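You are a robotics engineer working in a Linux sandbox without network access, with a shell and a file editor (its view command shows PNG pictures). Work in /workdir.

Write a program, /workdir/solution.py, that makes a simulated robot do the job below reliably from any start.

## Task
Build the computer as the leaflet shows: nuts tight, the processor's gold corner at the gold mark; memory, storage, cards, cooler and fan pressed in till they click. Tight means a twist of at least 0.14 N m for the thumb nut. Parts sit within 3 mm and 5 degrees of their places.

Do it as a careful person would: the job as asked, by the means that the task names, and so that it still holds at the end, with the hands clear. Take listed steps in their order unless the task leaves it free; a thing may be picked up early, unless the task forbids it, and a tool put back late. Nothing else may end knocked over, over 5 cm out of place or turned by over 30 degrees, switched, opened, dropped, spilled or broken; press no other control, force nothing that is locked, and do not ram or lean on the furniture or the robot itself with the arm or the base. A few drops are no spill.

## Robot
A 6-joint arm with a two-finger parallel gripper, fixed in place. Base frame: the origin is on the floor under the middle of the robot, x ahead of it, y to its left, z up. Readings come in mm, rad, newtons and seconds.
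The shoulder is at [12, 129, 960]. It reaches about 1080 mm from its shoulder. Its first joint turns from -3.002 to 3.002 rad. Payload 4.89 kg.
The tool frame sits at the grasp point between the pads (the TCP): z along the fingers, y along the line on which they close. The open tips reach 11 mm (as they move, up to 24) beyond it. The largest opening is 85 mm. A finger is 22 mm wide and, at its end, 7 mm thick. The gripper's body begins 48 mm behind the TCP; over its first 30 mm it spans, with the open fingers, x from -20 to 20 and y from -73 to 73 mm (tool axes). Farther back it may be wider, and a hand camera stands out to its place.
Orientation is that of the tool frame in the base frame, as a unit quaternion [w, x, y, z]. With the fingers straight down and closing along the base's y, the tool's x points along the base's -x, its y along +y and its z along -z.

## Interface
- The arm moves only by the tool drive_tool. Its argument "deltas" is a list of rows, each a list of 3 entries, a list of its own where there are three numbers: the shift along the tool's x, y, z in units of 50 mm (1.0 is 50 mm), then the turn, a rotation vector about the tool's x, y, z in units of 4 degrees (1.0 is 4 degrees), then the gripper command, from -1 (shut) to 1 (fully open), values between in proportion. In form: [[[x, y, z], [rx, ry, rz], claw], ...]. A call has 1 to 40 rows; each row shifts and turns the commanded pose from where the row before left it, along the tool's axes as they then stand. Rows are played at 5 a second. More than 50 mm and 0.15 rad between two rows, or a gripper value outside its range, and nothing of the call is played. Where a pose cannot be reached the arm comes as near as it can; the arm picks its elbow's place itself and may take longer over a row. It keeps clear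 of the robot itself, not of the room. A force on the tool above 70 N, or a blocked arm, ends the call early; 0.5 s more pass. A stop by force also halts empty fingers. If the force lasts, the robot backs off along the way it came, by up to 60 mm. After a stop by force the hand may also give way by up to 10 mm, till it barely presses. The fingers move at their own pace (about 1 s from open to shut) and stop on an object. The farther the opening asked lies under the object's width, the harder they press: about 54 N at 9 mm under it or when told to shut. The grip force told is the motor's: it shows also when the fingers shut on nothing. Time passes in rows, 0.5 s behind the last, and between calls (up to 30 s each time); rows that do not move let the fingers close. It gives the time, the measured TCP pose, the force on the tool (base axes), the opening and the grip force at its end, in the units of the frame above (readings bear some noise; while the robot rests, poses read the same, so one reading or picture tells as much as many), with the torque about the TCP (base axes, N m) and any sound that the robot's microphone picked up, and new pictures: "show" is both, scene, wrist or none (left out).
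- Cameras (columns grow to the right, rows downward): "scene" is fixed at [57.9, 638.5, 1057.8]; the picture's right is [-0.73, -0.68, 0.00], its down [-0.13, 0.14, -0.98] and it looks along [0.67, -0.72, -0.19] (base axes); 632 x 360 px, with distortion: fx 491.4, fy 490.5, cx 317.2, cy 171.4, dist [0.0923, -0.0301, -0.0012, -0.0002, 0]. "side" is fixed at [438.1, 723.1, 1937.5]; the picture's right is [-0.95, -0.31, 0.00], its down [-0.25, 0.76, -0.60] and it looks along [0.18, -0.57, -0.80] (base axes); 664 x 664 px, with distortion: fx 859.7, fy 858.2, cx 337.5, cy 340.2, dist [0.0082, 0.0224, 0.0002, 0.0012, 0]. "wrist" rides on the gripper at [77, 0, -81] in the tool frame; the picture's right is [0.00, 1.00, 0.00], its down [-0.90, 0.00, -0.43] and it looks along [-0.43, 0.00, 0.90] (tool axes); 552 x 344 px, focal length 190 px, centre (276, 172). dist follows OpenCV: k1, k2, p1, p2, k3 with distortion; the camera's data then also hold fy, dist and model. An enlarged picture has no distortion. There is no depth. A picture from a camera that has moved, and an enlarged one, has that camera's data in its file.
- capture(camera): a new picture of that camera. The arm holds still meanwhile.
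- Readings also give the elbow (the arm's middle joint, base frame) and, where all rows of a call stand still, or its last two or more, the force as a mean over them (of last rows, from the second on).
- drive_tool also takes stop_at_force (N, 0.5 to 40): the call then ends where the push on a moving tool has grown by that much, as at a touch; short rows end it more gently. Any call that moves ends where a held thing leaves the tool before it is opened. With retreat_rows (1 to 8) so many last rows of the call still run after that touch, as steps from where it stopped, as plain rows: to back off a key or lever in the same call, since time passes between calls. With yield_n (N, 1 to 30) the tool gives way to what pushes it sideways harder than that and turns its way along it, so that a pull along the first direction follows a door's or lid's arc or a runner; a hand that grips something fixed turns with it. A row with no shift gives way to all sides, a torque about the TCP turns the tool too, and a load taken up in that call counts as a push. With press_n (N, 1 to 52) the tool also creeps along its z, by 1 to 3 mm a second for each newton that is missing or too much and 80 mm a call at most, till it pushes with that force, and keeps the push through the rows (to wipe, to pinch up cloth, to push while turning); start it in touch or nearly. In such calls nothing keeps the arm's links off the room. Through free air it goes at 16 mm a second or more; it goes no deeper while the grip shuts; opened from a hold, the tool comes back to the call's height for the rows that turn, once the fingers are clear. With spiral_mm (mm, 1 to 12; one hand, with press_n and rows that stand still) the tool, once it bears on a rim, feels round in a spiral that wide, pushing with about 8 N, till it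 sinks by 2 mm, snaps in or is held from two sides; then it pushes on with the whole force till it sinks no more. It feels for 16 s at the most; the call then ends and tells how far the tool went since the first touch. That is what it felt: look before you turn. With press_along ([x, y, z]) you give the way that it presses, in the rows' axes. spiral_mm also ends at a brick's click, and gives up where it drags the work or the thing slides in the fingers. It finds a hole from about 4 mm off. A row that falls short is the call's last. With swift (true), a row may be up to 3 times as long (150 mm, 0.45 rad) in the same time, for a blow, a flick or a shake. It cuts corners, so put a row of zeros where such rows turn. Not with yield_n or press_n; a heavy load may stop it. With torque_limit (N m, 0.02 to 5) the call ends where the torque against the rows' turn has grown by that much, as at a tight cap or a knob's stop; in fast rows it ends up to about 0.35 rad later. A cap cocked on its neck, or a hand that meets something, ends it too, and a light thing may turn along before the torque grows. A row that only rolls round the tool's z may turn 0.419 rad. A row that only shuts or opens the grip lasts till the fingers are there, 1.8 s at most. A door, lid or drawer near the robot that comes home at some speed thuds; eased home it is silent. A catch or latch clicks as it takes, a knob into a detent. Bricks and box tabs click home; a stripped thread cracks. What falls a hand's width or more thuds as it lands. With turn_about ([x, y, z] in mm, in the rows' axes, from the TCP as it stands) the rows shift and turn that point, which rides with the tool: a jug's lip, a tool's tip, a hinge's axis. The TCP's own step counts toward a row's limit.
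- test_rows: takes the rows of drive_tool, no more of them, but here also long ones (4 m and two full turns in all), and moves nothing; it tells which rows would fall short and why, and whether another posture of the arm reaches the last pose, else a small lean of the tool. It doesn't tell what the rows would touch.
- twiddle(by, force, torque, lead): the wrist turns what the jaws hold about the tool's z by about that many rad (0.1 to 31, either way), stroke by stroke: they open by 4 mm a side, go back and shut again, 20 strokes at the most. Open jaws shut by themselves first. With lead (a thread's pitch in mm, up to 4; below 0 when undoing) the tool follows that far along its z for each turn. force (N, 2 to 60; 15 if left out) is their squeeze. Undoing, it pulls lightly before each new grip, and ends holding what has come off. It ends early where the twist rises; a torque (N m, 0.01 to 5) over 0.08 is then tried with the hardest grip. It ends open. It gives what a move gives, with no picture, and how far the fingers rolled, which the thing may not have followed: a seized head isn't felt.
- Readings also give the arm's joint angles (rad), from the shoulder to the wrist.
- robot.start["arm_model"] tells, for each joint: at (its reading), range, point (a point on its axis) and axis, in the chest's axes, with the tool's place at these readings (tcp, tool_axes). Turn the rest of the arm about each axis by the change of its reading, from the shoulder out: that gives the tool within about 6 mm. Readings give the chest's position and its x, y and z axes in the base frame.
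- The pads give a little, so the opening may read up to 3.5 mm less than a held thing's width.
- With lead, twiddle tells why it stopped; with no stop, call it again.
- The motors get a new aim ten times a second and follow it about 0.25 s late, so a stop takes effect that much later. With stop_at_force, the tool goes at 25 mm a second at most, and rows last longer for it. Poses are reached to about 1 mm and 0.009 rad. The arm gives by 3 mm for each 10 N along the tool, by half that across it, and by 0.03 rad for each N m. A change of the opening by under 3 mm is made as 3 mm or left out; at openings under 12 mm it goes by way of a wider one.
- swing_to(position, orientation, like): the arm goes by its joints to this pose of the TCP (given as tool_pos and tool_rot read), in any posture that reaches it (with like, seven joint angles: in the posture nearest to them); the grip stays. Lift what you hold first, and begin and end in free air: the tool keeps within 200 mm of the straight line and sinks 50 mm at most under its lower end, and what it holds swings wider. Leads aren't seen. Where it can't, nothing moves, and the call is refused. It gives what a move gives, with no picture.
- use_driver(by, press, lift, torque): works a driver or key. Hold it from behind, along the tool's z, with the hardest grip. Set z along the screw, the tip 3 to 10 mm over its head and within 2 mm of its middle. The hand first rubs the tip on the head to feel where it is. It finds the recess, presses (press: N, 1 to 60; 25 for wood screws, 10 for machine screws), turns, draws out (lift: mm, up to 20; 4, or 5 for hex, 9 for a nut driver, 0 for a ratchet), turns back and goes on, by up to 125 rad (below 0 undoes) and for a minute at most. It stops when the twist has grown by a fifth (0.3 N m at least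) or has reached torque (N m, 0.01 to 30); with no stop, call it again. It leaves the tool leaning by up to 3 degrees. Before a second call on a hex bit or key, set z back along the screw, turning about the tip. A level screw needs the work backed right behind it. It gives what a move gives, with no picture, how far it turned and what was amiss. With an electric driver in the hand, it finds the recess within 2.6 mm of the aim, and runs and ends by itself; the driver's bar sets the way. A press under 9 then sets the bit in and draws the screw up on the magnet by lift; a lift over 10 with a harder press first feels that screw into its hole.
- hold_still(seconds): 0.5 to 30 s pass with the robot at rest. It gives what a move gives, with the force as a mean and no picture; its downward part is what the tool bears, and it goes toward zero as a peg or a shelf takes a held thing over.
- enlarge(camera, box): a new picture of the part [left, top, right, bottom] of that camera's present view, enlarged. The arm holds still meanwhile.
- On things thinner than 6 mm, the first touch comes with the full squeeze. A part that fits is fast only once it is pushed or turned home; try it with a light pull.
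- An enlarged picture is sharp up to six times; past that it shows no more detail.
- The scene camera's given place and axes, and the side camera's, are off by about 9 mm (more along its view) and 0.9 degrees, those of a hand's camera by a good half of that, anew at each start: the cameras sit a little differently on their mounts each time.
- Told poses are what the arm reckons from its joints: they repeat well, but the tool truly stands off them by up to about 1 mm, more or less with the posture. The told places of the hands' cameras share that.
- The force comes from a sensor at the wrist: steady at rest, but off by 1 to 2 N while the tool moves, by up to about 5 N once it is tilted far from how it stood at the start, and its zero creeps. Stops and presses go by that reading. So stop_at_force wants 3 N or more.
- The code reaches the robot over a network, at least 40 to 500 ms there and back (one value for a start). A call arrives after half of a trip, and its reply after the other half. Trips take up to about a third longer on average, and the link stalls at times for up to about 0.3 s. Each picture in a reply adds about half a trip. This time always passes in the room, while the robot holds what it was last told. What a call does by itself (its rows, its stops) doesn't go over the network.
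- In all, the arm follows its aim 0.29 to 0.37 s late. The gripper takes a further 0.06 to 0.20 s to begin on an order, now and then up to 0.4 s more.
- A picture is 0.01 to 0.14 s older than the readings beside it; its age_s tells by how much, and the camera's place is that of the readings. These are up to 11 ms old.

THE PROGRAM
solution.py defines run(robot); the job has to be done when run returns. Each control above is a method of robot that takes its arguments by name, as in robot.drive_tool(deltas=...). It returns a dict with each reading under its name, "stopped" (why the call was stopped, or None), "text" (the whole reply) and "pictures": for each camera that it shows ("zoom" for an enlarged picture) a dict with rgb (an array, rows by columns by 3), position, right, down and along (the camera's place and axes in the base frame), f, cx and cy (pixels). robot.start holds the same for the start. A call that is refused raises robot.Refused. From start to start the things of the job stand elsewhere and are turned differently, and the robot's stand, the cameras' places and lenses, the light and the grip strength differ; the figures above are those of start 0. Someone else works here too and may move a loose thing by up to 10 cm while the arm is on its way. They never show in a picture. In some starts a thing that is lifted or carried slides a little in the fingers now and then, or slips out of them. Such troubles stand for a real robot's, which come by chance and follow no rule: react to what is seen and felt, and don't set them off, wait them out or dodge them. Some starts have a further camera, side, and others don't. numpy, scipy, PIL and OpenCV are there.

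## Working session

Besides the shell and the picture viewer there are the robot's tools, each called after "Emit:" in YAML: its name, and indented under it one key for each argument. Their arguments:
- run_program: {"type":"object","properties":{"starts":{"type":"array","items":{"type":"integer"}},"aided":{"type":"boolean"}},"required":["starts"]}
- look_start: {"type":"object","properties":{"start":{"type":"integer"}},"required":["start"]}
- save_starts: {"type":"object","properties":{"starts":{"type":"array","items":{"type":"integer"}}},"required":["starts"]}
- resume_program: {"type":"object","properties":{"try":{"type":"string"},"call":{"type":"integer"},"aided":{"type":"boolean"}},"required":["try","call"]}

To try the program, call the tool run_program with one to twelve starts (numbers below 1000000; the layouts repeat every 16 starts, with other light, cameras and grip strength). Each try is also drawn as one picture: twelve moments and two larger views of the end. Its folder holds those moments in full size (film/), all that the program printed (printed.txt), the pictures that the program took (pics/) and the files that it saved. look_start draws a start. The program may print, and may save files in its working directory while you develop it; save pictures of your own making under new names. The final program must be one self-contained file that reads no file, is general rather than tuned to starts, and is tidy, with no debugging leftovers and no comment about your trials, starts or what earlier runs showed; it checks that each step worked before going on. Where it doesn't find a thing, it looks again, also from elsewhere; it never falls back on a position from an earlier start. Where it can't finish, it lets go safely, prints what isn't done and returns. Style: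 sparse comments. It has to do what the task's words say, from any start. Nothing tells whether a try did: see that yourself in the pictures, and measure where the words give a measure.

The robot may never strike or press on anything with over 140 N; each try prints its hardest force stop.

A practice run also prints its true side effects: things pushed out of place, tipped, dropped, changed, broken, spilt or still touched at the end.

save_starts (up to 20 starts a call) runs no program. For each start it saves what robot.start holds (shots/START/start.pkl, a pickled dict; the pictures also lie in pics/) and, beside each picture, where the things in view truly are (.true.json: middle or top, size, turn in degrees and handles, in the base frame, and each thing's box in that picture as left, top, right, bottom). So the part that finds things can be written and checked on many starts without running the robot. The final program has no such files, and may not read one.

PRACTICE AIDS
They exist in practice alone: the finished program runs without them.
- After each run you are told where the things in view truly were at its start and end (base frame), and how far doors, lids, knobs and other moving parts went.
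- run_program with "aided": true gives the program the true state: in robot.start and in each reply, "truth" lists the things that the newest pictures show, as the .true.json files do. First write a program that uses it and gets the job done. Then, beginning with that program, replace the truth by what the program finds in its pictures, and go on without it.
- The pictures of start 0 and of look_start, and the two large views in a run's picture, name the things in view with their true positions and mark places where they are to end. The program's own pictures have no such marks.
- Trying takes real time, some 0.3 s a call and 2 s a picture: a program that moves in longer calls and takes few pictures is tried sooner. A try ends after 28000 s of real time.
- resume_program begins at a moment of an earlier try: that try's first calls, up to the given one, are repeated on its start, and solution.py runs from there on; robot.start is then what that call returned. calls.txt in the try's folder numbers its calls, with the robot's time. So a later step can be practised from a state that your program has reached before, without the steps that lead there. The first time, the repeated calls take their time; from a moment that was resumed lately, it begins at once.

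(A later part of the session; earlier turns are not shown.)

```bash
cd /workdir; cat src/g_hands.py
```

```text
# ---------------------------------------------------------------- moving and looking

EMPTY_WAYS = ((125, 0), (165, 0), (165, 70), (220, 40), (220, 140), (300, 220))
LADEN_WAYS = ((25, 0), (45, 0), (65, 0), (90, 0)) + EMPTY_WAYS


class Scout:
    """Moves the hand about the bench and keeps track of what stands where."""

    def __init__(self, robot):
        self.arm, self.bench = Arm(robot), Bench()
        self.held, self.grasp, self.hold, self.scene_known = None, None, None, False

    def load(self, T):
        return np.zeros((0, 5, 3)) if self.held is None else self.held.shape.boxes(T @ self.hold)

    def body(self, T):
        return np.r_[robot_boxes(T, self.arm.opening if self.held is None else self.grasp.width), self.load(T)]

    def cruise(self, A, B):
        """The way across. A held part keeps to a straight line, and with it over the desk."""
        if self.held is None:
            return sweep(A, B, 44)

        def place(T):
            return np.r_[apply(T @ self.hold, self.held.shape.middle)[:2], lowest(self.body(T))]

        path, a, b = sweep(A, B, 24), place(A), place(B)
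        return polyline(A, *[lifted(shift(*(a + (b - a) * k / len(path) - place(T))) @ T) for k, T in enumerate(path, 1)])

    def route(self, goal):
        """Up, across above what is in the way, and down to the goal."""
        start, obstacles, desk = self.arm.aim, self.bench.obstacles(self.held), self.bench.desk
        if gap(start, goal)[0] < 45 and gap(start, goal)[1] < 0.1 and goal[2, 3] > start[2, 3]:
            return between(start, goal)
        ways, step, dwell = (EMPTY_WAYS, 44, 1) if self.held is None else (LADEN_WAYS, 24, 2)
        first, last = (clearance(self.body(T), obstacles) for T in (start, goal))
        best, most = None, -10
        chosen = None, None, -99  # dev
        for height, pull in ways:
            try:
                tops = [lifted(T, max(0, desk + height - lowest(self.body(T)))) for T in (start, goal)]
                ends = [lifted(T, 0, pull) for T in tops]
                across = [ends[0]] * dwell + self.cruise(*ends) + [ends[1]] * dwell
            except Failed:
                continue
            path = polyline(start, tops[0], ends[0], step=step) + across + polyline(ends[1], tops[1], goal, step=step)
            if self.held is None:
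                worst = min(lowest(self.body(T)) for T in across) - desk - 105
            else:
                worst = min(clearance(self.load(T), obstacles) for T in across) - 14
            if worst - height / 100 > most and followable(path):
                wanted = [min(20, first + gap(T, start)[0] / 12, last + gap(T, goal)[0] / 12) - 3 for T in path]
                worst = min(worst, *(clearance(self.body(T), obstacles) - room for T, room in zip(path, wanted)))
                if worst - height / 100 > most:
                    best, most = path, worst - height / 100
                    chosen = height, pull, round(worst, 1)  # dev
                if worst >= 0:
                    break
        say('route', *chosen)  # dev
        if best is None:
            raise Failed('found no free way')
        return best

    def travel(self, goal):
        self.arm.glide(self.route(goal))

    def vantage(self, T):
        """The pose, moved toward the middle of the bench as far as the arm needs to stand free."""
        obstacles, inward = self.bench.obstacles(), apply(self.bench.tray.T, (50, -120, 330)) - T[:3, 3]
        for share in np.linspace(0, 1, 11):
            free = lifted(shift(*inward * share) @ T)
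            if clearance(self.body(free), obstacles) > 15:
                break
        return free

    def find_tray(self):
        bench, arm = self.bench, self.arm
        for way in np.radians((-10, -45, 25, -80, 60)):
            self.travel(turn(Z, way) @ shift(480, 0, 1150) @ hand(0, 25 * DEG))
            overview = arm.look()
            fit = bench.find(bench.tray, [arm.look(2, (u, 135)) for u in (150, 276, 402)])
            if fit is not None and fit.quality() > 0.5:
                bench.tray.T = fit.T
                return overview
        raise Failed('found no tray')

    def round_tray(self):
        """Views of the tray from several sides, which give the camera's true place on the hand."""
        middle, views = apply(self.bench.tray.T, (50, -10, 0)), []
        for spin, lean in ((140, 20), (70, 20), (0, 0), (-90, 20)):
            rotation = turn(Z, bearing(middle)) @ turn(Y, -lean * DEG) @ hand(spin * DEG)
            self.travel(lifted(shift(*middle) @ rotation @ shift(z=-190)))
            views.append(self.arm.look(1.3, (276, 172)))
        return views

    def scan(self):
        """Pictures of the whole desk."""
        tray, views = self.bench.tray.T, []
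        stations = [lifted(shift(*apply(tray, (x, -150, 320))) @ hand(yaw_of(tray) + 90 * DEG, 3 * DEG))
                    for x in (-350, -100, 150, 400)]
        if gap(self.arm.aim, stations[-1])[0] < gap(self.arm.aim, stations[0])[0]:
            stations.reverse()
        for station in stations:
            self.travel(station)
            views += [self.arm.look(2.1, (276, v)) for v in (82, 180)]
        return views

    def place_scene_camera(self):
        """Finds the fixed camera's true place from its view of the work."""
        bench, scene = self.bench, self.arm.scene
        work = bench.board if bench.board.fixed else bench.tray
        view = self.arm.watch(work.shape.corners(work.T), 50)
        scene.balance([view])
        self.scene_known |= register(view, work.shape, work.T, work.middle, 35, bench.others(work))
        scene.mount = view.mount

    def survey(self):
        bench, arm = self.bench, self.arm
        overview = self.find_tray()
        bench.find_leaflet([overview])
        close, views = self.round_tray(), self.scan()
        arm.wrist.balance(views)
        fit = Fit(bench.tray.shape, bench.tray.T, close + views, (20, 20, 5, 0.002, 0.002, 0.05))
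        calibrate(fit, arm.wrist.mount)
        say('tray', as_six(fit.T), 'support', fit.support, 'mount', as_six(arm.wrist.mount))  # dev
        if fit.support < 0.6:
            raise Failed('could not measure the tray')
        bench.tray.T = fit.T
        bench.find_leaflet([overview] + views)
        bench.find_rack(views)
        bench.find_loose(views)
        self.place_scene_camera()

    def look_at(self, part, T, margin=10.0):
        return self.arm.look_at(part.shape.corners(T), margin)

    def circle(self, point, radius, distance=190.0, spins=(100, 0, -100)):
        """Pictures of what lies within radius of the point, from several sides."""
        self.arm.opening, views = FULL_OPEN, []
        for spin in spins:
            rotation = hand(bearing(point) + spin * DEG)
            self.travel(self.vantage(shift(*point) @ rotation @ shift(25, 0, -distance)))
            views.append(self.arm.look_at(np.array([point]), radius))
        return views

    def confirm(self, part, views, span):
        """Refits a part about where it is thought to be; False if it isn't there."""
        level = inv(pose(rotation=part.T[:3, :3]))
        turning = 0.05 if part.fold or part.last is not None else 1e-6
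        leaning = (0.02, 0.02) if part.last is not None else (1e-6, 1e-6)
        fit = Fit(part.shape, part.T, views, (span, span, 1, *leaning, turning), self.bench.others(part), level)
        fit.search((span, span, 0, 0, 0, turning if part.fold else 0), span / 5).refine()
        say('confirm', part.name, as_six(inv(part.T @ level) @ fit.T @ level), 'sup %.2f q %.2f' % (fit.support, fit.quality()), fit.seen)  # dev
        there = fit.quality() > 0.5 or (fit.support > 0.7 and fit.seen > min(100, 0.15 * len(part.shape.points)))
        if there:
            part.T = fit.T
        return there

    def follow(self, thing, riders, views):
        """Moves the riders along if the views show that the thing has been pushed."""
        others = self.bench.others(thing)
        still = Fit(thing.shape, thing.T, views, (1, 1, 1e-3, 1e-6, 1e-6, 0.004), others).refine()
        moved = Fit(thing.shape, thing.T, views, PLANAR, others).search((15, 15, 0, 0, 0, 0.06), 2).refine((1.5, 1, 0.5))
        best = moved if moved.evidence(still) > still.evidence(moved) + 0.2 else still
        distance = np.abs(thing.shape.corners(best.T) - thing.shape.corners(thing.T)).max()
        say('follow', thing.name, as_six(inv(thing.T) @ best.T), 'sup %.2f %.2f' % (still.support, moved.support), best.seen)  # dev
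        if best.seen > 0.25 * len(thing.shape.points) and best.support > 0.55 and distance > 1.2:
            change = best.T @ inv(thing.T)
            for rider in riders:
                rider.T = change @ rider.T

    def review(self, views):
        """Checks the things that these views show, and looks in them for the loose parts that are gone."""
        bench = self.bench
        built = [part for part in bench.parts.values() if part.fixed and part not in (bench.rack, bench.parts['pad'])]
        self.follow(bench.board if bench.board.fixed else bench.tray, built, views)
        if bench.rack.T is None:
            bench.find_rack(views)
        else:
            self.follow(bench.rack, [bench.rack] + [part for part in bench.loose() if part.racked], views)
        for part in bench.loose():
            if part.T is not None:
                shown = max(len(view.outline(part.shape, part.T, bench.others(part))[0]) for view in views)
                if shown > 0.3 * len(part.shape.points) and not self.confirm(part, views, 4):
                    part.forget()
        bench.find_loose(views)

    def look_around(self, point):
        self.review(self.circle(np.r_[point[:2], self.bench.desk], 170, 230, (0,)))

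    def look_for(self, part, places=()):
        """Searches for a missing part, near where it was last and then all over the desk. It may be in one of the places."""
        bench = self.bench
        if part.last is not None:
            middle = np.r_[part.last[:2], bench.desk + 15]
            views = self.circle(middle, 80 + part.radius)
            log('fallen', self, part, views)  # dev
            fit = bench.locate(part, views, bench.seeds(part, views, middle, 90), places)
            if fit is not None and self.examine(part, fit.T, places):
                return self.review(views)
        views = self.scan()
        self.review(views)
        if part.T is None:
            fit = bench.locate(part, views, bench.seeds(part, views, part.last, 220), places)
            if fit is not None:
                self.examine(part, fit.T, places)

    def examine(self, part, T, places=()):
        """Takes a close look at how a part lies that is roughly at T; False if it isn't there."""
        middle = apply(T, part.shape.middle)
        views = self.circle(middle, part.radius + 15, 150)
        log('fallen', self, part, views)  # dev
        fit = self.bench.locate(part, views, [(middle, 6)], [T, *places])
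        if fit is not None:
            part.T, part.last = fit.T, middle
        return fit is not None


# ---------------------------------------------------------------- taking and putting down

class Handler(Scout):
    """Takes, carries and puts down parts."""

    def come_near(self, stance):
        """Brings the open hand in line with the grip, as far back from it as there is room for."""
        self.arm.opening, obstacles = stance.opening, self.bench.obstacles()
        for back in (95, 70, 50, 40):
            ready = stance.tool() @ shift(z=-back)
            if followable([raised(ready, 10), ready]) and clearance(self.body(ready), obstacles) > 8:
                break
        self.travel(ready)

    def advance(self, tool):
        return self.arm.line(tool, step=5, rest=1, stop_at_force=5)

    def approach(self, part, stance):
        """Comes up to the grip with a look from afar and one from near by; False if the part has gone."""
        part.T = stance.T
        self.come_near(stance)
        for back, span in ((30, 5), (6 * stance.grip.feels, 2)):
            if not self.confirm(part, [self.look_at(part, part.T)], span):
                return False
            stance.T = part.T
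            if not self.advance(stance.tool() @ shift(z=-back)):
                return False
        return not stance.grip.feels or self.touch_down(part, stance)

    def touch_down(self, part, stance):
        """Rests the fingertips on what lies under the part, which tells its true height."""
        arm, tool = self.arm, stance.tool()
        sink = TIP_ROOM + 0.3 - tool[2, 2] * (tip_reach(stance.grip.width) - tip_reach(stance.opening))
        touched = not arm.line(raised(tool, 1), raised(tool, -sink - 3), step=2, rest=1, stop_at_force=3)
        early = arm.at[2, 3] - tool[2, 3] + sink
        say('touch_down', touched, round(early, 1))  # dev
        if touched and abs(early) < 2.5:
            part.T = stance.T = raised(part.T, early)
        return early < 2.5

    def close_on(self, part, stance):
        """Shuts the jaws on the part; False if they don't find it there."""
        arm, grip = self.arm, stance.grip
        arm.grip(0)
        if arm.width < 1 or abs(arm.width - grip.width) > 4 + 25 * stance.angle:
            arm.grip(stance.opening)
            return False
        self.held, self.grasp, self.hold = part, grip, inv(arm.at) @ stance.tool() @ inv(grip.T)
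        self.hold[1, 3] = inv(grip.T)[1, 3]
        arm.settled, arm.least_width = 0, max(0.7, 0.6 * grip.width - 3)
        return True

    def take(self, part, stance):
        """Grips the part and lifts it free; False if it wasn't as expected."""
        arm = self.arm
        if not (self.approach(part, stance) and self.close_on(part, stance)):
            self.retreat()
            self.look_around(part.middle)
            return False
        obstacles = self.bench.obstacles(part)
        heights = [h for h in (20, 30, 45) if clearance(self.load(raised(arm.at, h)), obstacles) > 2]
        height = RACK_LIFT if part.racked else min(heights, default=20)
        part.racked = False
        if not arm.line(lifted(arm.aim, height), step=10, rest=2):
            raise Failed('it could not be lifted')
        return True

    def retreat(self):
        self.arm.move(lifted(self.arm.aim @ shift(z=-40)))

    def let_go(self, gape):
        arm = self.arm
        self.held.T = arm.at @ self.hold
        self.held, arm.settled, arm.least_width = None, 0, 0
        arm.grip(self.grasp.width + gape)

    def note_loss(self):
        part, self.held, self.arm.least_width = self.held, None, 0
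        part.T = self.arm.at @ self.hold
        part.forget()

    def refit_held(self, views):
        """Measures how the part sits in the jaws: as before, unless it has clearly slid."""
        part, frame = self.held, self.grasp.T @ self.grasp.pads
        others = [(shape, inv(views[0].tool) @ T) for shape, T in self.bench.others(part)]
        views = [view.from_tool() for view in views]
        fit = Fit(part.shape, self.hold, views, (0.5, 0.7, 0.4, 0.01, 0.008, 0.01), others, frame).refine()
        slid = Fit(part.shape, self.hold, views, (5, 0.7, 5, 0.01, 0.1, 0.01), others, frame)
        slid.T = fit.T
        slid.search((9, 0, 10, 0, 0.2, 0), 1.3).refine((1.5, 1, 0.5, 0.3))
        gain = slid.evidence(fit) - fit.evidence(slid)
        say('held', part.name, *[(as_six(inv(inv(self.grasp.T) @ frame) @ f.T @ frame) * (1, 1, 1, 1e3, 1e3, 1e3)).round(1) for f in (fit, slid)], 'sup %.2f %.2f gain %.2f' % (fit.support, slid.support, gain), [len(h) for h in fit.hits], 'SLID' * int(gain > 0.25))  # dev
        log('held', self, views)  # dev
        self.hold = slid.T if gain > 0.25 else fit.T
        part.T = self.arm.at @ self.hold
        log('truth', self)  # dev

    def bringing(self, goal, rise=0.0):
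        """The tool's pose that holds the part that far above the goal, as straight as the arm's reach allows."""
        for share in np.linspace(0, 1, 5):
            tool = goal @ inv(pose(self.hold[:3, 3], blend(self.hold, inv(self.grasp.T), share)[:3, :3]))
            if followable([raised(tool, rise + 3), tool]):
                break
        return raised(tool, rise)

    def set_down(self, goal):
        """Lowers the held part till it stands, and lets it go."""
        arm, part = self.arm, self.held
        self.travel(lifted(self.bringing(goal, 22)))
        self.refit_held([self.look_at(part, arm.at @ self.hold)])
        arm.move(lifted(self.bringing(goal, 18)))
        arm.line(self.bringing(goal, -12), step=4, rest=1, stop_at_force=4)
        self.let_go(self.grasp.gape)
        part.T = flat(*part.T[:2, 3], goal[2, 3], yaw_of(part.T @ inv(goal))) @ pose(rotation=goal[:3, :3])
        self.retreat()

    def put_away(self):
        """Puts the held part down in the nearest place that its grip allows, or else on what lies below."""
        arm, part = self.arm, self.held
        part.T, obstacles = arm.at @ self.hold, self.bench.obstacles(part)
        for _, _, T in self.bench.stops(part):
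            stance = Place(part, T, obstacles).stance(self.grasp)
            if stance.cost < np.inf:
                return self.set_down(stance.T)
        arm.line(raised(arm.aim, self.bench.desk - lowest(self.body(arm.aim))), step=5, rest=1, stop_at_force=4)
        self.let_go(self.grasp.gape)
        part.forget()
        self.retreat()

    def clear_way(self, part, goal, cost):
        """Moves a loose neighbour aside if that makes the part much easier to take; False if there is none."""
        bench = self.bench
        for other in bench.loose():
            if other is part or other.T is None or other.racked or np.linalg.norm(other.middle - part.middle) > 190:
                continue
            if plan(part, goal, bench.obstacles(part, other), lambda: bench.stops(part))[0] < cost - STOP_COST:
                obstacles, leg = bench.obstacles(other), (np.inf, None, None)
                here = Place(other, other.T, obstacles)
                for extra, _, T in bench.stops(other, part.middle):
                    if extra < leg[0]:
                        place = Place(other, T, obstacles, onward=extra)
                        leg = min(leg, best_leg(here, place, leg[0], here), key=lambda leg: leg[0])
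                if leg[1] is not None:
                    if self.take(other, leg[1]):
                        self.set_down(leg[2].T)
                    return True
        return False

    def fetch(self, part, T, rise, choices):
        """Takes the part, by way of stops if need be; returns which of its like poses at T to aim for."""
        bench = self.bench
        for _ in range(8):
            for missing in bench.loose():
                if missing.T is None:
                    self.look_for(missing, [T] * (missing is part))
            if part.T is None:
                raise Failed('it was not found')
            goal = Place(part, T, bench.obstacles(part), rise, choices)
            cost, start, end, direct = plan(part, goal, goal.obstacles, lambda: bench.stops(part))
            if cost > GOOD_ENOUGH + STOP_COST and self.clear_way(part, goal, cost):
                continue
            if start is None:
                raise Failed('found no way to grip it')
            if self.take(part, start):
                checkpoint(self, 'taken ' + part.name)  # dev
                if direct:
                    return end.T
                self.set_down(end.T)
        raise Failed('it could not be gripped')
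```

```bash
cd /workdir; cat src/h_job.py src/z_dev.py; cat mk.sh exp/common.py exp/all.py
```

```text
# ---------------------------------------------------------------- the job

PRESSES = (20, 35, 52, 52)
NUT_TORQUE, NUT_RUN, NUT_TRAVEL, TURNING_HEIGHT = 0.22, 39.0, 65.0, 5.5


class Thread:
    """A nut on its stud. Its axis is learnt from where the shut jaws find it."""

    def __init__(self, point, grip, first, last):
        self.point, self.grip, self.first, self.last = point + TURNING_HEIGHT * Z, grip, first, last
        self.weight, self.misses, self.twists, self.turned = 0.3 * np.eye(2), [1.0] * 3, [0.0] * 6, 0.0

    def yaw(self, tool):
        return self.first + 0.25 - (self.first + 0.25 - yaw_of(tool @ inv(self.grip.T))) % (2 * np.pi)

    def tool(self, yaw):
        return flat(*self.point, yaw) @ self.grip.T

    def arc(self, tool, end):
        yaw, step = self.yaw(tool), 0.4 if self.grip.T[2, 2] < -0.999 else 0.13
        path = [self.tool(a) for a in np.linspace(yaw, end, 2 + int(abs(end - yaw) / step))]
        return path[1:] if gap(tool, path[0])[0] < 0.3 and step < 0.2 else between(tool, path[0]) + path[1:]

    def note(self, tool):
        across = unit(tool[:2, 1])
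        miss = (apply(tool @ inv(self.grip.T), self.grip.point) - self.point)[:2] @ across
        self.weight = 0.7 * self.weight + 0.09 * np.eye(2) + np.outer(across, across)
        self.point[:2] += np.linalg.solve(self.weight, across * miss)
        self.misses.append(abs(miss))

    def twist(self, arm, idle):
        """The torque with which the nut resists being tightened."""
        return (arm.torque - idle[1] + cross(arm.at[:3, 3] - self.point, arm.force - idle[0]) / 1000)[2]

    @property
    def tight(self):
        return np.mean(self.twists[-2:]) >= NUT_TORQUE or np.mean(self.twists[-6:]) >= 0.8 * NUT_TORQUE


class Builder(Handler):
    """Puts the parts in their seats. Due is the number of catches that should hold."""

    def __init__(self, robot):
        super().__init__(robot)
        self.seats, self.done, self.due = make_seats(), [], 0

    def goal(self, seat):
        return self.bench.parts[seat.base].T @ seat.T

    def height(self, goal):
        """How far the held part is above its goal."""
        return (self.arm.at @ self.hold)[2, 3] - goal[2, 3]

    def sight(self, seat, part, goal, T):
        """Views of a part at T and of its seat at the goal, and the goal as they show it."""
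        arm, base = self.arm, self.bench.parts[seat.base]
        others, frame = self.bench.others(base, part) + [(part.shape, T)], inv(base.T) @ shift(*goal[:3, 3])
        frame[:3, :3] = np.eye(3)
        points = np.r_[part.shape.corners(goal), part.shape.corners(T)]
        views = [arm.look_at(points, 22)]
        fit = Fit(base.shape, base.T, views[:1], (1, 1, 0.7, 0.002, 0.002, 0.004), others, frame)
        if base is not self.bench.tray:
            fit.search((1.5, 1.5, 0, 0, 0, 0), 0.75)
        fit.refine()
        say('base', base.name, (as_six(inv(base.T @ frame) @ fit.T @ frame) * (1, 1, 1, 1e3, 1e3, 1e3)).round(1), 'sup %.2f' % fit.support, fit.seen)  # dev
        if self.scene_known:
            far = arm.watch(points, 30)
            views += [far] * register(far, base.shape, fit.T, goal[:3, 3], 2, others)
        return views, fit.T @ seat.T @ inv(self.goal(seat)) @ goal

    def line_up(self, seat, goal):
        """Brings the held part just above its guides, and returns the goal as seen from there."""
        arm, part = self.arm, self.held
        aside, rise, seen = shift(*seat.aside * self.goal(seat)[:3, 0]), seat.depth + 16, goal
        self.travel(lifted(aside @ self.bringing(goal, rise)))
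        for _ in range(3):
            before = aside @ self.bringing(seen, rise)
            views, seen = self.sight(seat, part, goal, arm.at @ self.hold)
            self.refit_held(views)
            distance, angle = gap(before, aside @ self.bringing(seen, rise))
            if distance < 2.5 and angle < 0.025:
                break
            arm.move(lifted(aside @ self.bringing(seen, rise)))
        if seat.aside:
            self.advance(aside @ self.bringing(seen, seat.depth + 5))
        arm.move(self.bringing(seen, seat.depth + 4), step=6)
        return seen

    def sink(self, goal, force, idle):
        """Presses the held part down with that force till it goes no deeper."""
        for _ in range(8):
            before = self.height(goal)
            self.arm.press(force, idle)
            if before - self.height(goal) < 1.5 and self.arm.force[2] - idle[2] > 0.6 * force:
                break

    def slide(self, goal, way, idle):
        """Slides the part to and fro on a rim, lightly pressed down, till it drops."""
        arm, moved, level = self.arm, 0, None
        for end in (3, -3, 0):
            while moved != end:
                sense = np.sign(end - moved)
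                arm.push(idle[2] + 7, 2, 0.8 * sense * way)
                moved, level = moved + sense, level or self.height(goal)
                if self.height(goal) < level - 1.2:
                    return
                if end and (idle - arm.force) @ way * sense > 8:
                    break

    def feel_in(self, seat, goal, idle, doubt):
        """Gets a part that has touched down into its guides; False if it stays on their rim."""
        arm = self.arm
        if seat.slot:
            self.sink(goal, 14, idle)
            for way in (goal[:3, 0], goal[:3, 1], goal[:3, 0]):
                if self.height(goal) > seat.inside and arm.caught <= self.due:
                    say('SLIDE at %.1f' % self.height(goal))  # dev
                    arm.press(7, idle)
                    self.slide(goal, way, idle)
                    self.sink(goal, 14, idle)
        elif doubt or self.height(goal) > seat.inside:
            arm.push(idle[2] + 11, 8, spiral_mm=3)
        return self.height(goal) < seat.inside

    def regrip(self, goal, idle):
        """Changes to a grip nearer the part's middle, which presses straighter, while it stands in its guides."""
        arm, part, old = self.arm, self.held, self.grasp
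        T, obstacles = arm.at @ self.hold, self.bench.obstacles(part)
        slid = np.linalg.norm((apply(arm.at, old.pads[:3, 3]) - apply(T, old.point))[:2])
        for grip in usable(part):
            if grip.cost > old.cost + slid / 12 - 1.1:
                return
            if grip.seats and grip.T[:3, 1] @ old.T[:3, 1] > 0.99:
                stance = Stance(grip, pose(T[:3, 3], goal[:3, :3]))
                if strain(stance.tool(), grip.width, grip.width + 5, 5, obstacles) < np.inf:
                    say('REGRIP', old.label, grip.label)  # dev
                    arm.ease(idle)
                    self.let_go(4)
                    arm.move(stance.tool(), step=12)
                    idle[:] = arm.force
                    if not self.close_on(part, stance):
                        part.forget()
                        raise Failed('it was lost in a change of grip')
                    return

    def press_home(self, idle, caught):
        """Presses harder and harder till more catches than that hold."""
        for force in PRESSES:
            if self.arm.caught <= caught:
                self.arm.press(force, idle)
        self.arm.ease(idle)

    def insert(self, seat, goal):
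        """Lowers the held part into its guides, feeling for them if it meets their rim, and presses it home."""
        arm = self.arm
        for attempt in range(4):
            seen = self.line_up(seat, goal)
            idle = arm.force.copy()
            arm.line(self.bringing(seen, -4), step=4, rest=1, stop_at_force=5)
            say('TOUCH', seat.name, 'height %.1f' % self.height(seen))  # dev
            inside = self.feel_in(seat, seen, idle, seat.depth < 3 and (attempt > 0 or not seat.clicks))
            if seat.clicks and inside and arm.caught <= self.due:
                self.regrip(seen, idle)
                self.press_home(idle, self.due)
            arm.ease(idle)
            say('RESULT', seat.name, 'caught', arm.caught - self.due, 'height %.1f' % self.height(seen))  # dev
            if arm.caught > self.due if seat.clicks else inside:
                return seen
            arm.move(raised(arm.aim, seat.depth + 6 - self.height(seen)), step=8)
        raise Failed('it would not go in')

    def reach_for(self, stance):
        """Brings the open jaws round a part that is in its seat."""
        self.come_near(stance)
        if not self.advance(stance.tool()):
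            raise Failed('something is in the way')

    def secure(self):
        """Presses the clicked parts home again, the latest first, as long as one has been heard to come loose."""
        arm = self.arm
        for seat in reversed(self.done):
            if seat.clicks and arm.caught < self.due:
                part = self.bench.parts[seat.name]
                place = Place(part, raised(part.T, 1), self.bench.obstacles(part), 5, self.seating(part))
                stance = min(map(place.stance, place.choices), key=lambda stance: stance.cost + stance.grip.cost)
                if stance.cost < np.inf:
                    self.reach_for(stance)
                    idle, T = arm.force.copy(), part.T
                    if self.close_on(part, stance):
                        self.press_home(idle, arm.caught)
                        self.let_go(5)
                    part.T = T
                    self.retreat()
        if arm.caught < self.due:
            raise Failed('a catch has come loose')

    def seating(self, part):
        return [grip for grip in usable(part) if grip.seats]

    def stroke(self, part, goal):
        """The grip that can turn the nut farthest about its stud, and the yaws where that turn begins and ends."""
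        obstacles, best = self.bench.obstacles(part), (0.5, None, 0, 0)
        for grip in self.seating(part):
            first, last_roll = None, 0
            for yaw in bearing(goal[:3, 3]) + np.arange(3.2, -3.3, -0.2):
                tool = raised(flat(*goal[:3, 3], yaw), TURNING_HEIGHT) @ grip.T
                if strain(tool, grip.width, grip.opening(), 20, obstacles) > 4:
                    first = None
                    continue
                roll = posture(tool)[0][5]
                first, last_roll = yaw if first is None or abs(roll - last_roll) > 1 else first, roll
                if first - yaw > best[0]:
                    best = first - yaw, grip, first, yaw
            if best[0] > 2.5:
                break
        say('STROKE', round(best[0], 1), best[1] and best[1].label)  # dev
        if best[1] is None:
            raise Failed('there is no room to turn it')
        return best[1:]

    def run_down(self, thread, idle):
        """One long stroke with a light grip; True if the nut begins to resist."""
        arm = self.arm
        guard = {} if thread.grip.T[2, 2] < -0.999 else {'stop_at_force': 8}
        for _ in range(6):
            yaw = thread.yaw(arm.aim)
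            end = max(thread.last, yaw - (1.6 if max(thread.misses[-3:]) > 0.5 else 7))
            whole = arm.play(thread.arc(arm.aim, end), torque_limit=0.25, **guard)
            thread.note(arm.at)
            thread.turned += yaw - thread.yaw(arm.at)
            twist = thread.twist(arm, idle)
            say('twist %.2f turned %.1f miss %.1f' % (twist, thread.turned, thread.misses[-1]))  # dev
            if (whole and end == thread.last) or (not whole and twist > 0.09):
                break
        return twist > 0.09 or thread.turned > NUT_RUN

    def snug_up(self, thread, idle):
        """Short turns with the hardest grip; False if the nut turns out to be still free."""
        arm = self.arm
        for k, yaw in enumerate(np.arange(thread.first - 0.12, max(thread.last, thread.first - 2), -0.12)):
            arm.play([thread.tool(yaw)])
            thread.turned += 0.12
            thread.twists.append(thread.twist(arm, idle))
            say('snug %.2f' % thread.twists[-1])  # dev
            if thread.tight or (k > 0 and max(thread.twists[-2:]) < 0.08):
                break
        return max(thread.twists[-2:]) >= 0.08

    def tighten(self, part, thread):
        """Screws the nut down, stroke by stroke, till it is tight."""
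        arm, grip, snug, doubts = self.arm, thread.grip, False, 2
        if np.linalg.norm(apply(arm.at, grip.pads[:3, 3]) - thread.point) > 25:
            self.reach_for(Stance(grip, flat(*thread.point, thread.first)))
        for stroke in range(100):
            arm.opening = grip.opening()
            arm.glide([arm.aim] + thread.arc(arm.aim, thread.first))
            idle = arm.force, arm.torque
            arm.grip(0 if snug else grip.width - 3)
            if arm.width < grip.width - 2.5:
                part.fixed = False
                part.forget()
                raise Failed('it is not on its stud')
            thread.note(arm.at)
            thread.point[2] -= 1.0 * (stroke == 0)
            snug = self.snug_up(thread, idle) if snug else self.run_down(thread, idle)
            thread.point[2] += 1.0 * (stroke == 0)
            if thread.tight and thread.turned < 0.75 * NUT_RUN and doubts:
                thread.point[2] += 1.5
                thread.twists, snug, doubts = [0.0] * 6, False, doubts - 1
            if thread.tight or thread.turned > NUT_TRAVEL:
                break
        say('NUT turned %.1f' % thread.turned, np.round(thread.twists[-4:], 2), (thread.point - part.T[:3, 3]).round(1))  # dev
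        arm.grip(grip.opening())
        if not thread.tight:
            raise Failed('it would not get tight')

    def inspect(self, seat, part):
        """Looks at the part in its seat. If it is seen to lie otherwise, it counts as loose again."""
        goal = part.T
        views, seen = self.sight(seat, part, goal, goal)
        level = inv(pose(rotation=seen[:3, :3]))
        fit = Fit(part.shape, seen, views, (1, 1, 3, 0.03, 0.03, 0.02), self.bench.others(part), level)
        fit.search((1, 1, 5, 0, 0, 0), 1).refine()
        distance, angle = gap(seen, fit.T)
        say('INSPECT', part.name, (as_six(inv(seen @ level) @ fit.T @ level) * (1, 1, 1, 1e3, 1e3, 1e3)).round(1), 'sup %.2f q %.2f' % (fit.support, fit.quality()), [len(h) for h in fit.hits])  # dev
        if fit.support > 0.5 and distance < 2.2 and angle < 0.06:
            if part is self.bench.board:
                part.T = flat(*fit.T[:3, 3], yaw_of(fit.T))
        elif not seat.clicks and part.kind != 'nut' and self.examine(part, goal):
            off = min(np.max(np.divide(gap(goal @ S, part.T), (3, 0.08 if part.fold else 0.3))) for S in part.alike)
            say('EXAMINED', part.name, round(off, 2))  # dev
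            if off > 1:
                part.fixed = False
                raise Failed('it is not in its seat')
            part.T = goal

    def choose(self, part, goal):
        """Makes the nearest of the like loose parts the one for this seat."""
        like = [other for other in self.bench.loose() if other.kind == part.kind and other.T is not None]
        if not part.fold and part in like:
            nearest = min(like, key=lambda other: gap(other.T, goal)[0])
            part.T, part.last, nearest.T, nearest.last = nearest.T, nearest.last, part.T, part.last

    def install(self, seat):
        part, goal = self.bench.parts[seat.name], self.goal(seat)
        stroke = self.stroke(part, goal) if part.kind == 'nut' else None
        if not part.fixed:
            self.choose(part, goal)
            like = self.fetch(part, goal, seat.depth + 16, stroke[:1] if stroke else self.seating(part))
            like = self.goal(seat) @ inv(goal) @ (flat(*goal[:3, 3], stroke[1]) if stroke else like)
            seen = self.insert(seat, like)
            self.let_go(min(5, self.grasp.gape))
            found, part.T, part.fixed = part.T, like, True
            if stroke:
                part.T = pose(np.r_[found[:2, 3], seen[2, 3]])
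        if stroke:
            thread = Thread(part.T[:3, 3], *stroke)
            self.tighten(part, thread)
            part.T = self.goal(seat)
        self.due = max(self.due, self.arm.caught)
        self.retreat()
        self.inspect(seat, part)
        if part is self.bench.board or not self.scene_known:
            self.place_scene_camera()
        if stroke and np.linalg.norm((thread.point - part.T[:3, 3])[:2]) > 2:
            self.look_around(self.bench.board.middle)

    def regroup(self, seat):
        """Gets the hand empty and free after a mishap, and looks at how things stand."""
        arm, part = self.arm, self.bench.parts[seat.name]
        if seat.clicks and arm.caught > self.due:
            if self.held is not None:
                self.let_go(5)
            part.T, part.fixed = self.goal(seat), True
        if self.held is not None:
            self.put_away()
        else:
            if arm.width > max(1, arm.opening + 1):
                arm.grip(arm.width + 5)
            arm.move(lifted(arm.aim @ shift(z=-30), 20))
        if part.T is not None:
            self.look_around(self.goal(seat)[:3, 3])

    def complete(self, seat):
        """Does one step of the leaflet, and sets about it anew after a mishap."""
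        for attempt in range(6):
            try:
                if attempt:
                    self.regroup(seat)
                if seat not in self.done:
                    self.install(seat)
                    self.done.append(seat)
                self.secure()
                checkpoint(self, 'done ' + seat.name)  # dev
                return
            except Failed as error:
                say('MISHAP', seat.name, repr(error))  # dev
                reason = error
                if isinstance(error, Lost):
                    self.note_loss()
                checkpoint(self, 'mishap ' + seat.name)  # dev
        raise Failed(f'{seat.name}: {reason}')

    def withdraw(self):
        """Puts down what is held and takes the hand clear of the work."""
        try:
            if self.held is not None:
                self.put_away()
        except Failed:
            if self.held is not None:
                self.arm.least_width = 0
                self.arm.line(raised(self.arm.aim, -150), step=5, stop_at_force=4)
                self.let_go(6)
        self.arm.line(lifted(self.arm.aim @ shift(z=-30), 120))


def run(robot):
    builder = Builder(robot)
    try:
        builder.survey()
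        for seat in builder.seats:
            builder.complete(seat)
    except Failed as error:
        print('Stopped:', error)
    left = [seat.name for seat in builder.seats if seat not in builder.done]
    print('Not done: ' + ', '.join(left) if left else 'All parts are in place.')
    try:
        builder.withdraw()
    except Failed as error:
        print('The hand could not be withdrawn:', error)


import pickle, time, base64, zlib
_TRUTH=[]; _L=open('log.txt','w'); _N=[0]; _T0=time.time(); _CALLS=[0]; LENSES={}
np.set_printoptions(precision=2,suppress=True,linewidth=200)
def say(*a):
    print(*a,file=_L); _L.flush()
def world(b):
    a=b.arm
    return dict(calls=_CALLS[0],arm={k:getattr(a,k) for k in('aim','at','opening','settled','least_width','caught')},cams={c.name:dict(c.__dict__) for c in (a.wrist,a.scene)},
           parts={n:(p.T,p.fixed,p.last,p.racked) for n,p in b.bench.parts.items()},leaflet=b.bench.scenery[0][1] if b.bench.scenery else None,
           held=b.held and b.held.name,hold=b.hold,grasp=b.grasp and b.grasp.__dict__,scene_known=b.scene_known,due=b.due,done=[s.name for s in b.done])
def log(kind,*a):
    if kind=='play':
        arm,part,opt=a; e=arm.at[:3,3]-part[-1][:3,3]; r=part[-1][:3,:3]@as_six(inv(part[-1])@arm.at)[3:]
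        extra=[l for l in arm.text.split('\n') if l.split(':')[0] not in('time','tool_pos','tool_rot','ft_force','mean force','wrist_torque','width','grip_force','joint angles','elbow','chest position','chest axes','stops so far',"joints allow a turn about the tool's z of")]
        opt={k:round(v,2) for k,v in opt.items() if k!='press_along'}
        say('  #%d %s n%d at %s e %s %s F %s M %s w %.1f g %.0f %s %s'%(_CALLS[0],arm.text.split('\n')[0][6:],len(part)-1,arm.at[:3,3].round(1),e.round(1),(r*1000).round().astype(int),arm.force.round(1),arm.torque,arm.width,arm.grip_force,opt or '',' | '.join(extra).replace("the force on the tool changed by as much as was asked; the commanded pose now lies on the row's line, as far along as the tool got",'touch')))
    elif kind=='look':
        arm,v=a[:2]; v.n=_CALLS[0]
        if _TRUTH: pickle.dump(_TRUTH[0],open('t%03d.pkl'%v.n,'wb'))
        ok,buf=cv2.imencode('.png',v.rgb)
        pickle.dump(dict(png=buf,f=v.f,centre=v.centre,told=v.told,tool=v.tool,width=arm.width,mount=v.mount.copy(),white=v.white.copy(),far=len(a)>2),open('v%03d.pkl'%v.n,'wb'))
        say('  view',v.n,'f %.0f'%v.f,'far'*(len(a)>2))
    elif kind in('held','fallen'):
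        b=a[0]; d=world(b); d['views']=[(v.n,v.mount.copy()) for v in a[-1]]; d['part']=b.held.name if kind=='held' else a[1].name
        pickle.dump(d,open('%s%03d.pkl'%(kind[0],_CALLS[0]),'wb'))
    elif kind=='truth':
        b=a[0]; part=b.held
        if not _TRUTH: return
        c=part.shape.corners(np.eye(4)); mid=(c.min(0)+c.max(0))/2; est=apply(part.T,mid)
        things=[t for t in _TRUTH[0] if 'centre' in t and t['name']=={'nut':'thumb nut'}.get(part.kind,part.kind)]
        if things:
            t=min(things,key=lambda t:np.linalg.norm(t['centre']-est)); R=b.arm.at[:3,:3]
            say('TRUE',part.name,'vs nominal',((t['centre']-apply(b.arm.at@inv(b.grasp.T),mid))@R).round(1),'vs hold',((t['centre']-est)@R).round(1),'tilt',t['tilt'])
    else: say(kind,*a)
class Counting:
    def __init__(self,robot): self._r=robot
    def __getattr__(self,k):
        v=getattr(self._r,k)
        if k in('start','Refused'): return v
        def call(**kw):
            _CALLS[0]+=1
            r=v(**kw)
            if r.get('truth'): _TRUTH[:]=[r['truth']]
            return r
        return call
def checkpoint(b,name):
    pickle.dump(world(b),open('cp%03d.pkl'%_CALLS[0],'wb')); say('== checkpoint',_CALLS[0],name,'cpu %.0f'%time.process_time())
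def unpack(blob):
    d=pickle.loads(zlib.decompress(base64.b64decode(blob)))
    for n,c in d['cams'].items():
        T=c['told']; LENSES[n]=dict(rgb=np.zeros((int(c['size'][1]),int(c['size'][0]),3)),f=c['f'],cx=c['centre'][0],cy=c['centre'][1],dist=c['distortion'],position=T[:3,3],right=T[:3,0],down=T[:3,1],along=T[:3,2])
    return d
def restore(b,d):
    _CALLS[0]=d['calls']
    for k,v in d['arm'].items(): setattr(b.arm,k,v)
    for c in (b.arm.wrist,b.arm.scene): c.__dict__.update(d['cams'][c.name])
    for n,v in d['parts'].items(): p=b.bench.parts[n]; p.T,p.fixed,p.last,p.racked=v
    if d['leaflet'] is not None: b.bench.scenery=[(leaflet_shape(),d['leaflet'])]
    b.scene_known,b.due,b.done=d['scene_known'],d['due'],[s for s in b.seats if s.name in d['done']]
    if d['held']:
        b.held,b.hold=b.bench.parts[d['held']],d['hold']; b.grasp=min(GRIPS[b.held.kind],key=lambda g:np.abs(g.T-d['grasp']['T']).sum())
#!/bin/bash
# mk.sh exp.py [checkpoint.pkl] : dev build = src + dev layer + experiment (overrides run); STATE holds the checkpoint
cat src/[a-z]_*.py > solution.py
if [ -n "$2" ]; then python3 -c "import zlib,base64;print('STATE=%r'%base64.b64encode(zlib.compress(open('$2','rb').read())))" >> solution.py; else echo "STATE=None" >> solution.py; fi
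cat exp/common.py $1 >> solution.py; python3 -m py_compile solution.py
import traceback
def begin(robot):
    d=unpack(STATE) if STATE else None
    b=Builder(Counting(robot))
    if d: restore(b,d)
    return b,b.arm,b.bench.parts,{s.name:s for s in b.seats}
def attempt(b,seat):
    say('START',seat.name)
    try:
        b.complete(seat); return True
    except Exception as e:
        say('FAILED',seat.name,repr(e)); checkpoint(b,'failed'); print('FAILED',seat.name,repr(e)[:80])
        if not isinstance(e,Failed): say(traceback.format_exc())
        try: b.withdraw()
        except Exception: say(traceback.format_exc())
        b.bench.parts[seat.name].fixed=True; b.due=b.arm.caught
        return False
def run(robot):
    b,arm,P,S=begin(robot)
    if not STATE: b.survey(); checkpoint(b,'surveyed')
    for s in b.seats:
        if s not in b.done and not attempt(b,s) and s.name in('mainboard',): break
    b.withdraw(); say('END',len(b.done)); print('done',len(b.done))
```

```bash
cd /workdir; ls runs/022 | head -20; cat ms.py; cat ctx.py; cat sp.py; python3 ms.py 022 | cut -c1-400
```

```text
import sys,glob,re
# per start: time per seat and mishaps
for run in sorted(glob.glob('runs/%s_start*'%sys.argv[1]),key=lambda r:int(r.split('start')[1])):
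    L=open(run+'/log.txt').read().split('\n'); t=0; cur='survey'; t0=0; out=[]; ev=[]
    def flush():
        if ev or len(sys.argv)>2: out.append('%s(%ds)%s'%(cur.replace('memory stick','mem').replace(' card','').replace(' module',''),t-t0,': '+'; '.join(ev) if ev else ''))
    for l in L:
        m=re.match(r'  #\d+ ([\d.]+)',l)
        if m: t=float(m.group(1))
        if l.startswith('START'): flush(); cur=l[6:]; t0=t; ev=[]
        if l.startswith('MISHAP'):
            e=re.sub(r'.*\(.(.*).\)',r'\1',l)[:26]
            if ev and ev[-1].rstrip('+')==e: ev[-1]+='+'
            else: ev.append(e)
        if l.startswith('FAILED'): ev.append('FAILED')
    flush()
    print(run.split('_')[1],'t=%d'%t,' | '.join(out))
import sys,re,glob
# ctx.py RUN START regex before after [max] [width]
a=sys.argv; L=open(glob.glob('runs/%s_start%s'%(a[1],a[2]))[0]+'/log.txt').read().split('\n')
L=[l for l in L if not(l.startswith('    cand') or l.startswith('  view') or 'checkpoint' in l or l.startswith('route'))]
n=0; W=int(a[7]) if len(a)>7 else 190
for i,l in enumerate(L):
    if re.search(a[3],l):
        for x in L[max(0,i-int(a[4])):i+int(a[5])+1]:
            x=re.sub(' +',' ',x).replace('np.float64','').replace('array','').replace('[ ','[').replace('stop_at_force','saf').replace("'press_n': ",'P').replace("'spiral_mm': ",'S').replace('the tool went since the first touch','went')
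            x=re.sub(r'(\.\d\d)\d+',r'\1',x); x=re.sub(r' M \[[^]]*\]','',x); print(x[:W])
        print('--'); n+=1
        if n>=(int(a[6]) if len(a)>6 else 1): break
import glob,re,sys
from tr import seg
for name in sys.argv[2].split(','):
  for run in sorted(glob.glob('runs/%s_start*'%sys.argv[1]),key=lambda r:int(r.split('start')[1])):
    L=seg(run,name); out=[]; k=0; z0=0
    for l in L:
        if l.startswith('PLAN'): out=[re.sub(r' +',' ',l[len(name)+6:]).replace('0.0','0').replace(', ',',')[:34]]
        if l.startswith('held'): hd=re.sub(r' +',' ',l[l.index('['):l.index(']')+1])+(' SLID' if 'SLID' in l else '')
        m=re.match(r'  #\d+ ([\d.]+) n(\d+) at \[(.*?)\] e \[(.*?)\] \[(.*?)\] F \[(.*?)\]',l)
        if l.startswith('TOUCH'): out+= [hd,'T'+l.split()[-1]]
        if l.startswith('SLIDE'): out.append('s'+l.split()[-1])
        if m and 'spiral' in l: out.append('spiral %s r[%s]'%(re.sub(r'.*touch: ','',l.split('}')[-1]).split('|')[0].strip(),re.sub(' +',' ',m.group(5)))+' held'*('sank and' in l)+' LIMIT'*('limit' in l))
        if m and 'snap' in l: out.append('snap@%s'%m.group(6).split()[2])
        if m and 'pop' in l: out.append('POP')
        if l.startswith('RESULT'):
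            out.append('=> '+l.split()[-1]); k+=1
            if k>=int(sys.argv[3]): break
        if l.startswith('INSPECT') : break
    print(run[-2:],name[:3]+name[-1],' '.join(out)[:int(sys.argv[4]) if len(sys.argv)>4 else 200])
start32 t=3155 mem 1(1231s): it would not go in+++; found no way to grip it+; FAILED | mem 2(350s): it would not go in; found no way to grip it++++; FAILED | cooler(70s): the arm was stopped on its+++++; FAILED | fan(5s): found no way to grip it; the arm was stopped on its++++; FAILED | network(446s): the arm was stopped on its; it would not go in; found no way to grip it+++; FAILED
start34 t=3481 spacer 4(85s): it slipped from the finger | processor(946s): it slipped from the finger; the arm was stopped on its; it could not be gripped+; it slipped from the finger+; FAILED | mem 1(363s): it would not go in; found no way to grip it++++; FAILED | mem 2(367s): it would not go in; found no way to grip it++++; FAILED | graphics(165s): it slipped from the finger; found no way to gr
start36 t=3760 mem 1(690s): it could not be gripped+++++; FAILED | network(292s): the arm was stopped on its; it would not go in; found no way to grip it+++; FAILED | graphics(501s): it would not go in; found no way to grip it++++; FAILED | drive(349s): it would not go in; found no way to grip it++++; FAILED | power supply(895s): the arm was stopped on its; it would not go in++++; FAILED
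start37 t=3464 mem 1(1008s): it would not go in++; found no way to grip it++; FAILED | mem 2(535s): it would not go in+; found no way to grip it+; a move was refused: row 2 +; FAILED | cooler(221s): it would not go in | fan(599s): it would not go in+; it was not found+++; FAILED | network(148s): found no way to grip it+++++; FAILED
start38 t=4237 mem 1(363s): it would not go in; found no way to grip it++++; FAILED | mem 2(364s): it would not go in; found no way to grip it++++; FAILED | network(802s): it would not go in+; found no way to grip it+++; FAILED | graphics(625s): it slipped from the finger+; it could not be lifted | drive(772s): it could not be gripped+
start39 t=3758 storage(182s): it would not go in | mem 2(1918s): it would not go in++++ | network(633s): it would not go in+; found no way to grip it+++; FAILED
start41 t=2624 mem 1(343s): it would not go in; found no way to grip it++++; FAILED | network(736s): it would not go in+; found no way to grip it+++; FAILED | graphics(382s): it would not go in; found no way to grip it++++; FAILED
start42 t=2404 mem 1(347s): it would not go in; found no way to grip it++++; FAILED | network(742s): it would not go in+; found no way to grip it+++; FAILED | graphics(248s): it slipped from the finger; found no way to grip it++++; FAILED
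start43 t=3784 mem 2(355s): it would not go in; found no way to grip it++++; FAILED | fan(746s): it would not go in++++; it slipped from the finger; FAILED | network(759s): it would not go in+; found no way to grip it+++; FAILED | graphics(912s): it would not go in; it was not found++++; FAILED | drive(130s): it slipped from the finger; found no way to grip it++++; FAILED
start44 t=4143 storage(75s): found no way to grip it+++++; FAILED | mem 1(378s): it would not go in; found no way to grip it++++; FAILED | mem 2(385s): it would not go in; found no way to grip it++++; FAILED | fan(808s): it would not go in++++; found no way to grip it; FAILED | network(782s): it would not go in+; found no way to grip it+++; FAILED | graphics(811s): it would not go in; it was not f
start45 t=2515 storage(874s): it would not go in+; it slipped from the finger; it could not be gripped; FAILED | processor(13s): FAILED | mem 2(123s): it slipped from the finger; found no way to grip it++++; FAILED | fan(22s): FAILED | network(342s): it would not go in; FAILED | graphics(95s): it could not be lifted; FAILED
start47 t=4002 mem 1(692s): it would not go in+; found no way to grip it+++; FAILED | mem 2(380s): it would not go in; found no way to grip it++++; FAILED | fan(823s): it would not go in+++++; FAILED | network(1097s): it would not go in++; found no way to grip it++; FAILED | power supply(23s): found no free way+++++; FAILEDls: cannot access 'runs/022': No such file or directory
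```

```bash
cd /workdir; python3 sp.py 022 "fan,cooler" 3 330
```

```text
32 fann None inf True
34 fann (([2,0,22],[0,0,-1.0],'y'),0) 1.9  [ -0.4 0.3 1. -12.8 -16.1 -9.2] T35.5 snap@25.6 => -0.4
36 fann (([-2,0,22],[0.5,0,-0.9],'y'),0) 5 [-0.9 -0.3 2. 0.7 17.1 -1.5] T33.8 snap@45.1 => -13.9
37 fann (([-2,0,22],[0.5,0,-0.9],'y'),0) 5 [ 0.1 0.3 0.3 0.5 -6.2 3.8] T1.1 => -2.7 [ -0.3 0.3 -0.3 -10.3 -11.6 -5.7] T32.1 => -3.6 [ -0.3 -0.1 -0.3 -13.3 -24.3 -4.7] T-3.1 => -5.3
38 fann (([2,0,22],[0,0,-1.0],'y'),0) 2.8  [ 0.1 0.5 -0.2 -5.7 1. 0.5] T31.8 s31.8 snap@28.8 => -0.2
39 fann (([-2,0,22],[0.5,0,-0.9],'y'),0) 5 [ -0.1 0.4 0.1 -1.7 -17. -10.3] T33.0 snap@15.2 => 15.0
41 fann (([-2,0,22],[0.5,0,-0.9],'y'),0) 5 [ -0.5 -0.5 0.6 -11.2 -5. -2.6] T32.3 snap@33.9 => 0.3
42 fann (([2,0,22],[0,0,-1.0],'y'),0) 1.9  [ 0.4 -0.6 -0.1 3.8 -8.5 5.6] T32.2 snap@31.9 => -0.1
43 fann (([-2,0,22],[0.5,0,-0.9],'y'),0) 5 [-1.3 -0.1 -0.2 -4.7 -1.4 -1.7] T33.7 => -3.7 [ -0.3 0.1 -2.6 -10.7 0.9 -6. ] T32.6 => -2.2 [ -0.4 0.2 -4.3 -15.3 -1.6 -5.9] T34.2 s34.0 => -2.6
44 fann (([2,0,22],[-0.8,0,-0.6],'y'),0) 6 [ 0.4 0.3 -0.3 -9.4 -6.4 -11.5] T31.4 => -5.4 [-1.4 -0.2 -5.2 7.4 -5.3 2. ] T34.2 => -2.2 [-1.3 -0.3 -7.1 9.9 -5. 1.4] T-0.1 => -2.1
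45 fann (([-2,0,22],[0.5,0,-0.9],'y'),0) 5
47 fann (([-2,0,22],[0.5,0,-0.9],'y'),0) 5 [-0.9 0.2 0.2 0.6 -4.1 -3.5] T1.2 => -3.1 [-0.4 0. -3. -8.5 -5.1 -2. ] T34.6 => -3.7 [ -0.3 0. -7.4 -11. -12.2 -0.3] T3.4 => -3.8
32 coor (([0,0,90],[-0,-0.3,-1.0],'x'),0) 
34 coor (([0,0,90],[0,0,-1.0],'x'),0) 0.6  [-0.7 -0.2 0.9 8.5 -1.9 16.2] T6.1 snap@27.6 => 4.7
36 coor (([0,0,90],[0,0,-1.0],'x'),0) 0.2  [-0.1 0.5 0.2 8.5 -4.1 -0.1] T1.7 snap@27.7 => 0.5
37 coor (([0,0,90],[0,0,-1.0],'x'),0) 0.6  [-0.4 -0. 0.4 -4.4 -4.8 -7.7] T11.5 spiral [0.0, 0.1, -0.8] r[ -4 5 -12] => 11.6 [ -0.8 -0.1 0.5 -3.7 -12.9 -5.8] T10.3 spiral [-0.7, -1.0, -0.5] r[-3 -4 17] => 11.2 [ -0.4 -0. 0.4 -5. -22.6 -4.4] T9.7 spiral [-0.6, -1.3, 0.3] r[ 2 -8 -23] => 11.2
38 coor (([0,0,90],[0,0.1,-1.0],'x'),0) 1. [-0.5 -0.4 1.7 3.5 4.8 -2.8] T5.6 snap@41.7 => -1.3
39 coor (([0,0,90],[0,0,-1.0],'x'),0) 0.6  [ 1.5 -0.2 -0. -11.2 -3. -0.6] T2.1 snap@26.9 => 1.0
41 coor (([0,0,90],[0,0,-1.0],'x'),0) 0.1  [-0.5 0.1 0.6 -3.4 1.8 4.9] T6.0 snap@21.1 => -0.8
42 coor (([0,12,90],[-0,-0.5,-0.9],'x'),0) [-0.2 0.4 0.2 8.3 -5.8 -8.5] SLID T10.2 spiral [0.6, 1.1, -6.5] r[-32 10 6] held snap@32.7 => 2.2
43 coor (([0,24,90],[0,-0.4,-0.9],'x'),2)  [-0.2 -0.8 0.3 -9.8 5.7 0.5] T3.1 snap@31.8 => 1.8
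44 coor (([0,0,90],[-0,-0.6,-0.8],'x'),0)  [-0. -0.6 -0.3 -4.3 10.7 -7.5] T6.1 snap@27.7 => -0.4
45 coor (([0,0,90],[0,0,-1.0],'x'),0) 0.6  [ 1.3 -0.1 2.6 -0.8 5.9 -2.8] T2.1 snap@26.8 => 0.6
47 coor (([0,12,90],[-0,-0.5,-0.9],'x'),0) [ 0.2 0.6 -1. -1.6 5.1 -6.8] T6.4 snap@42.2 => -5.4
```

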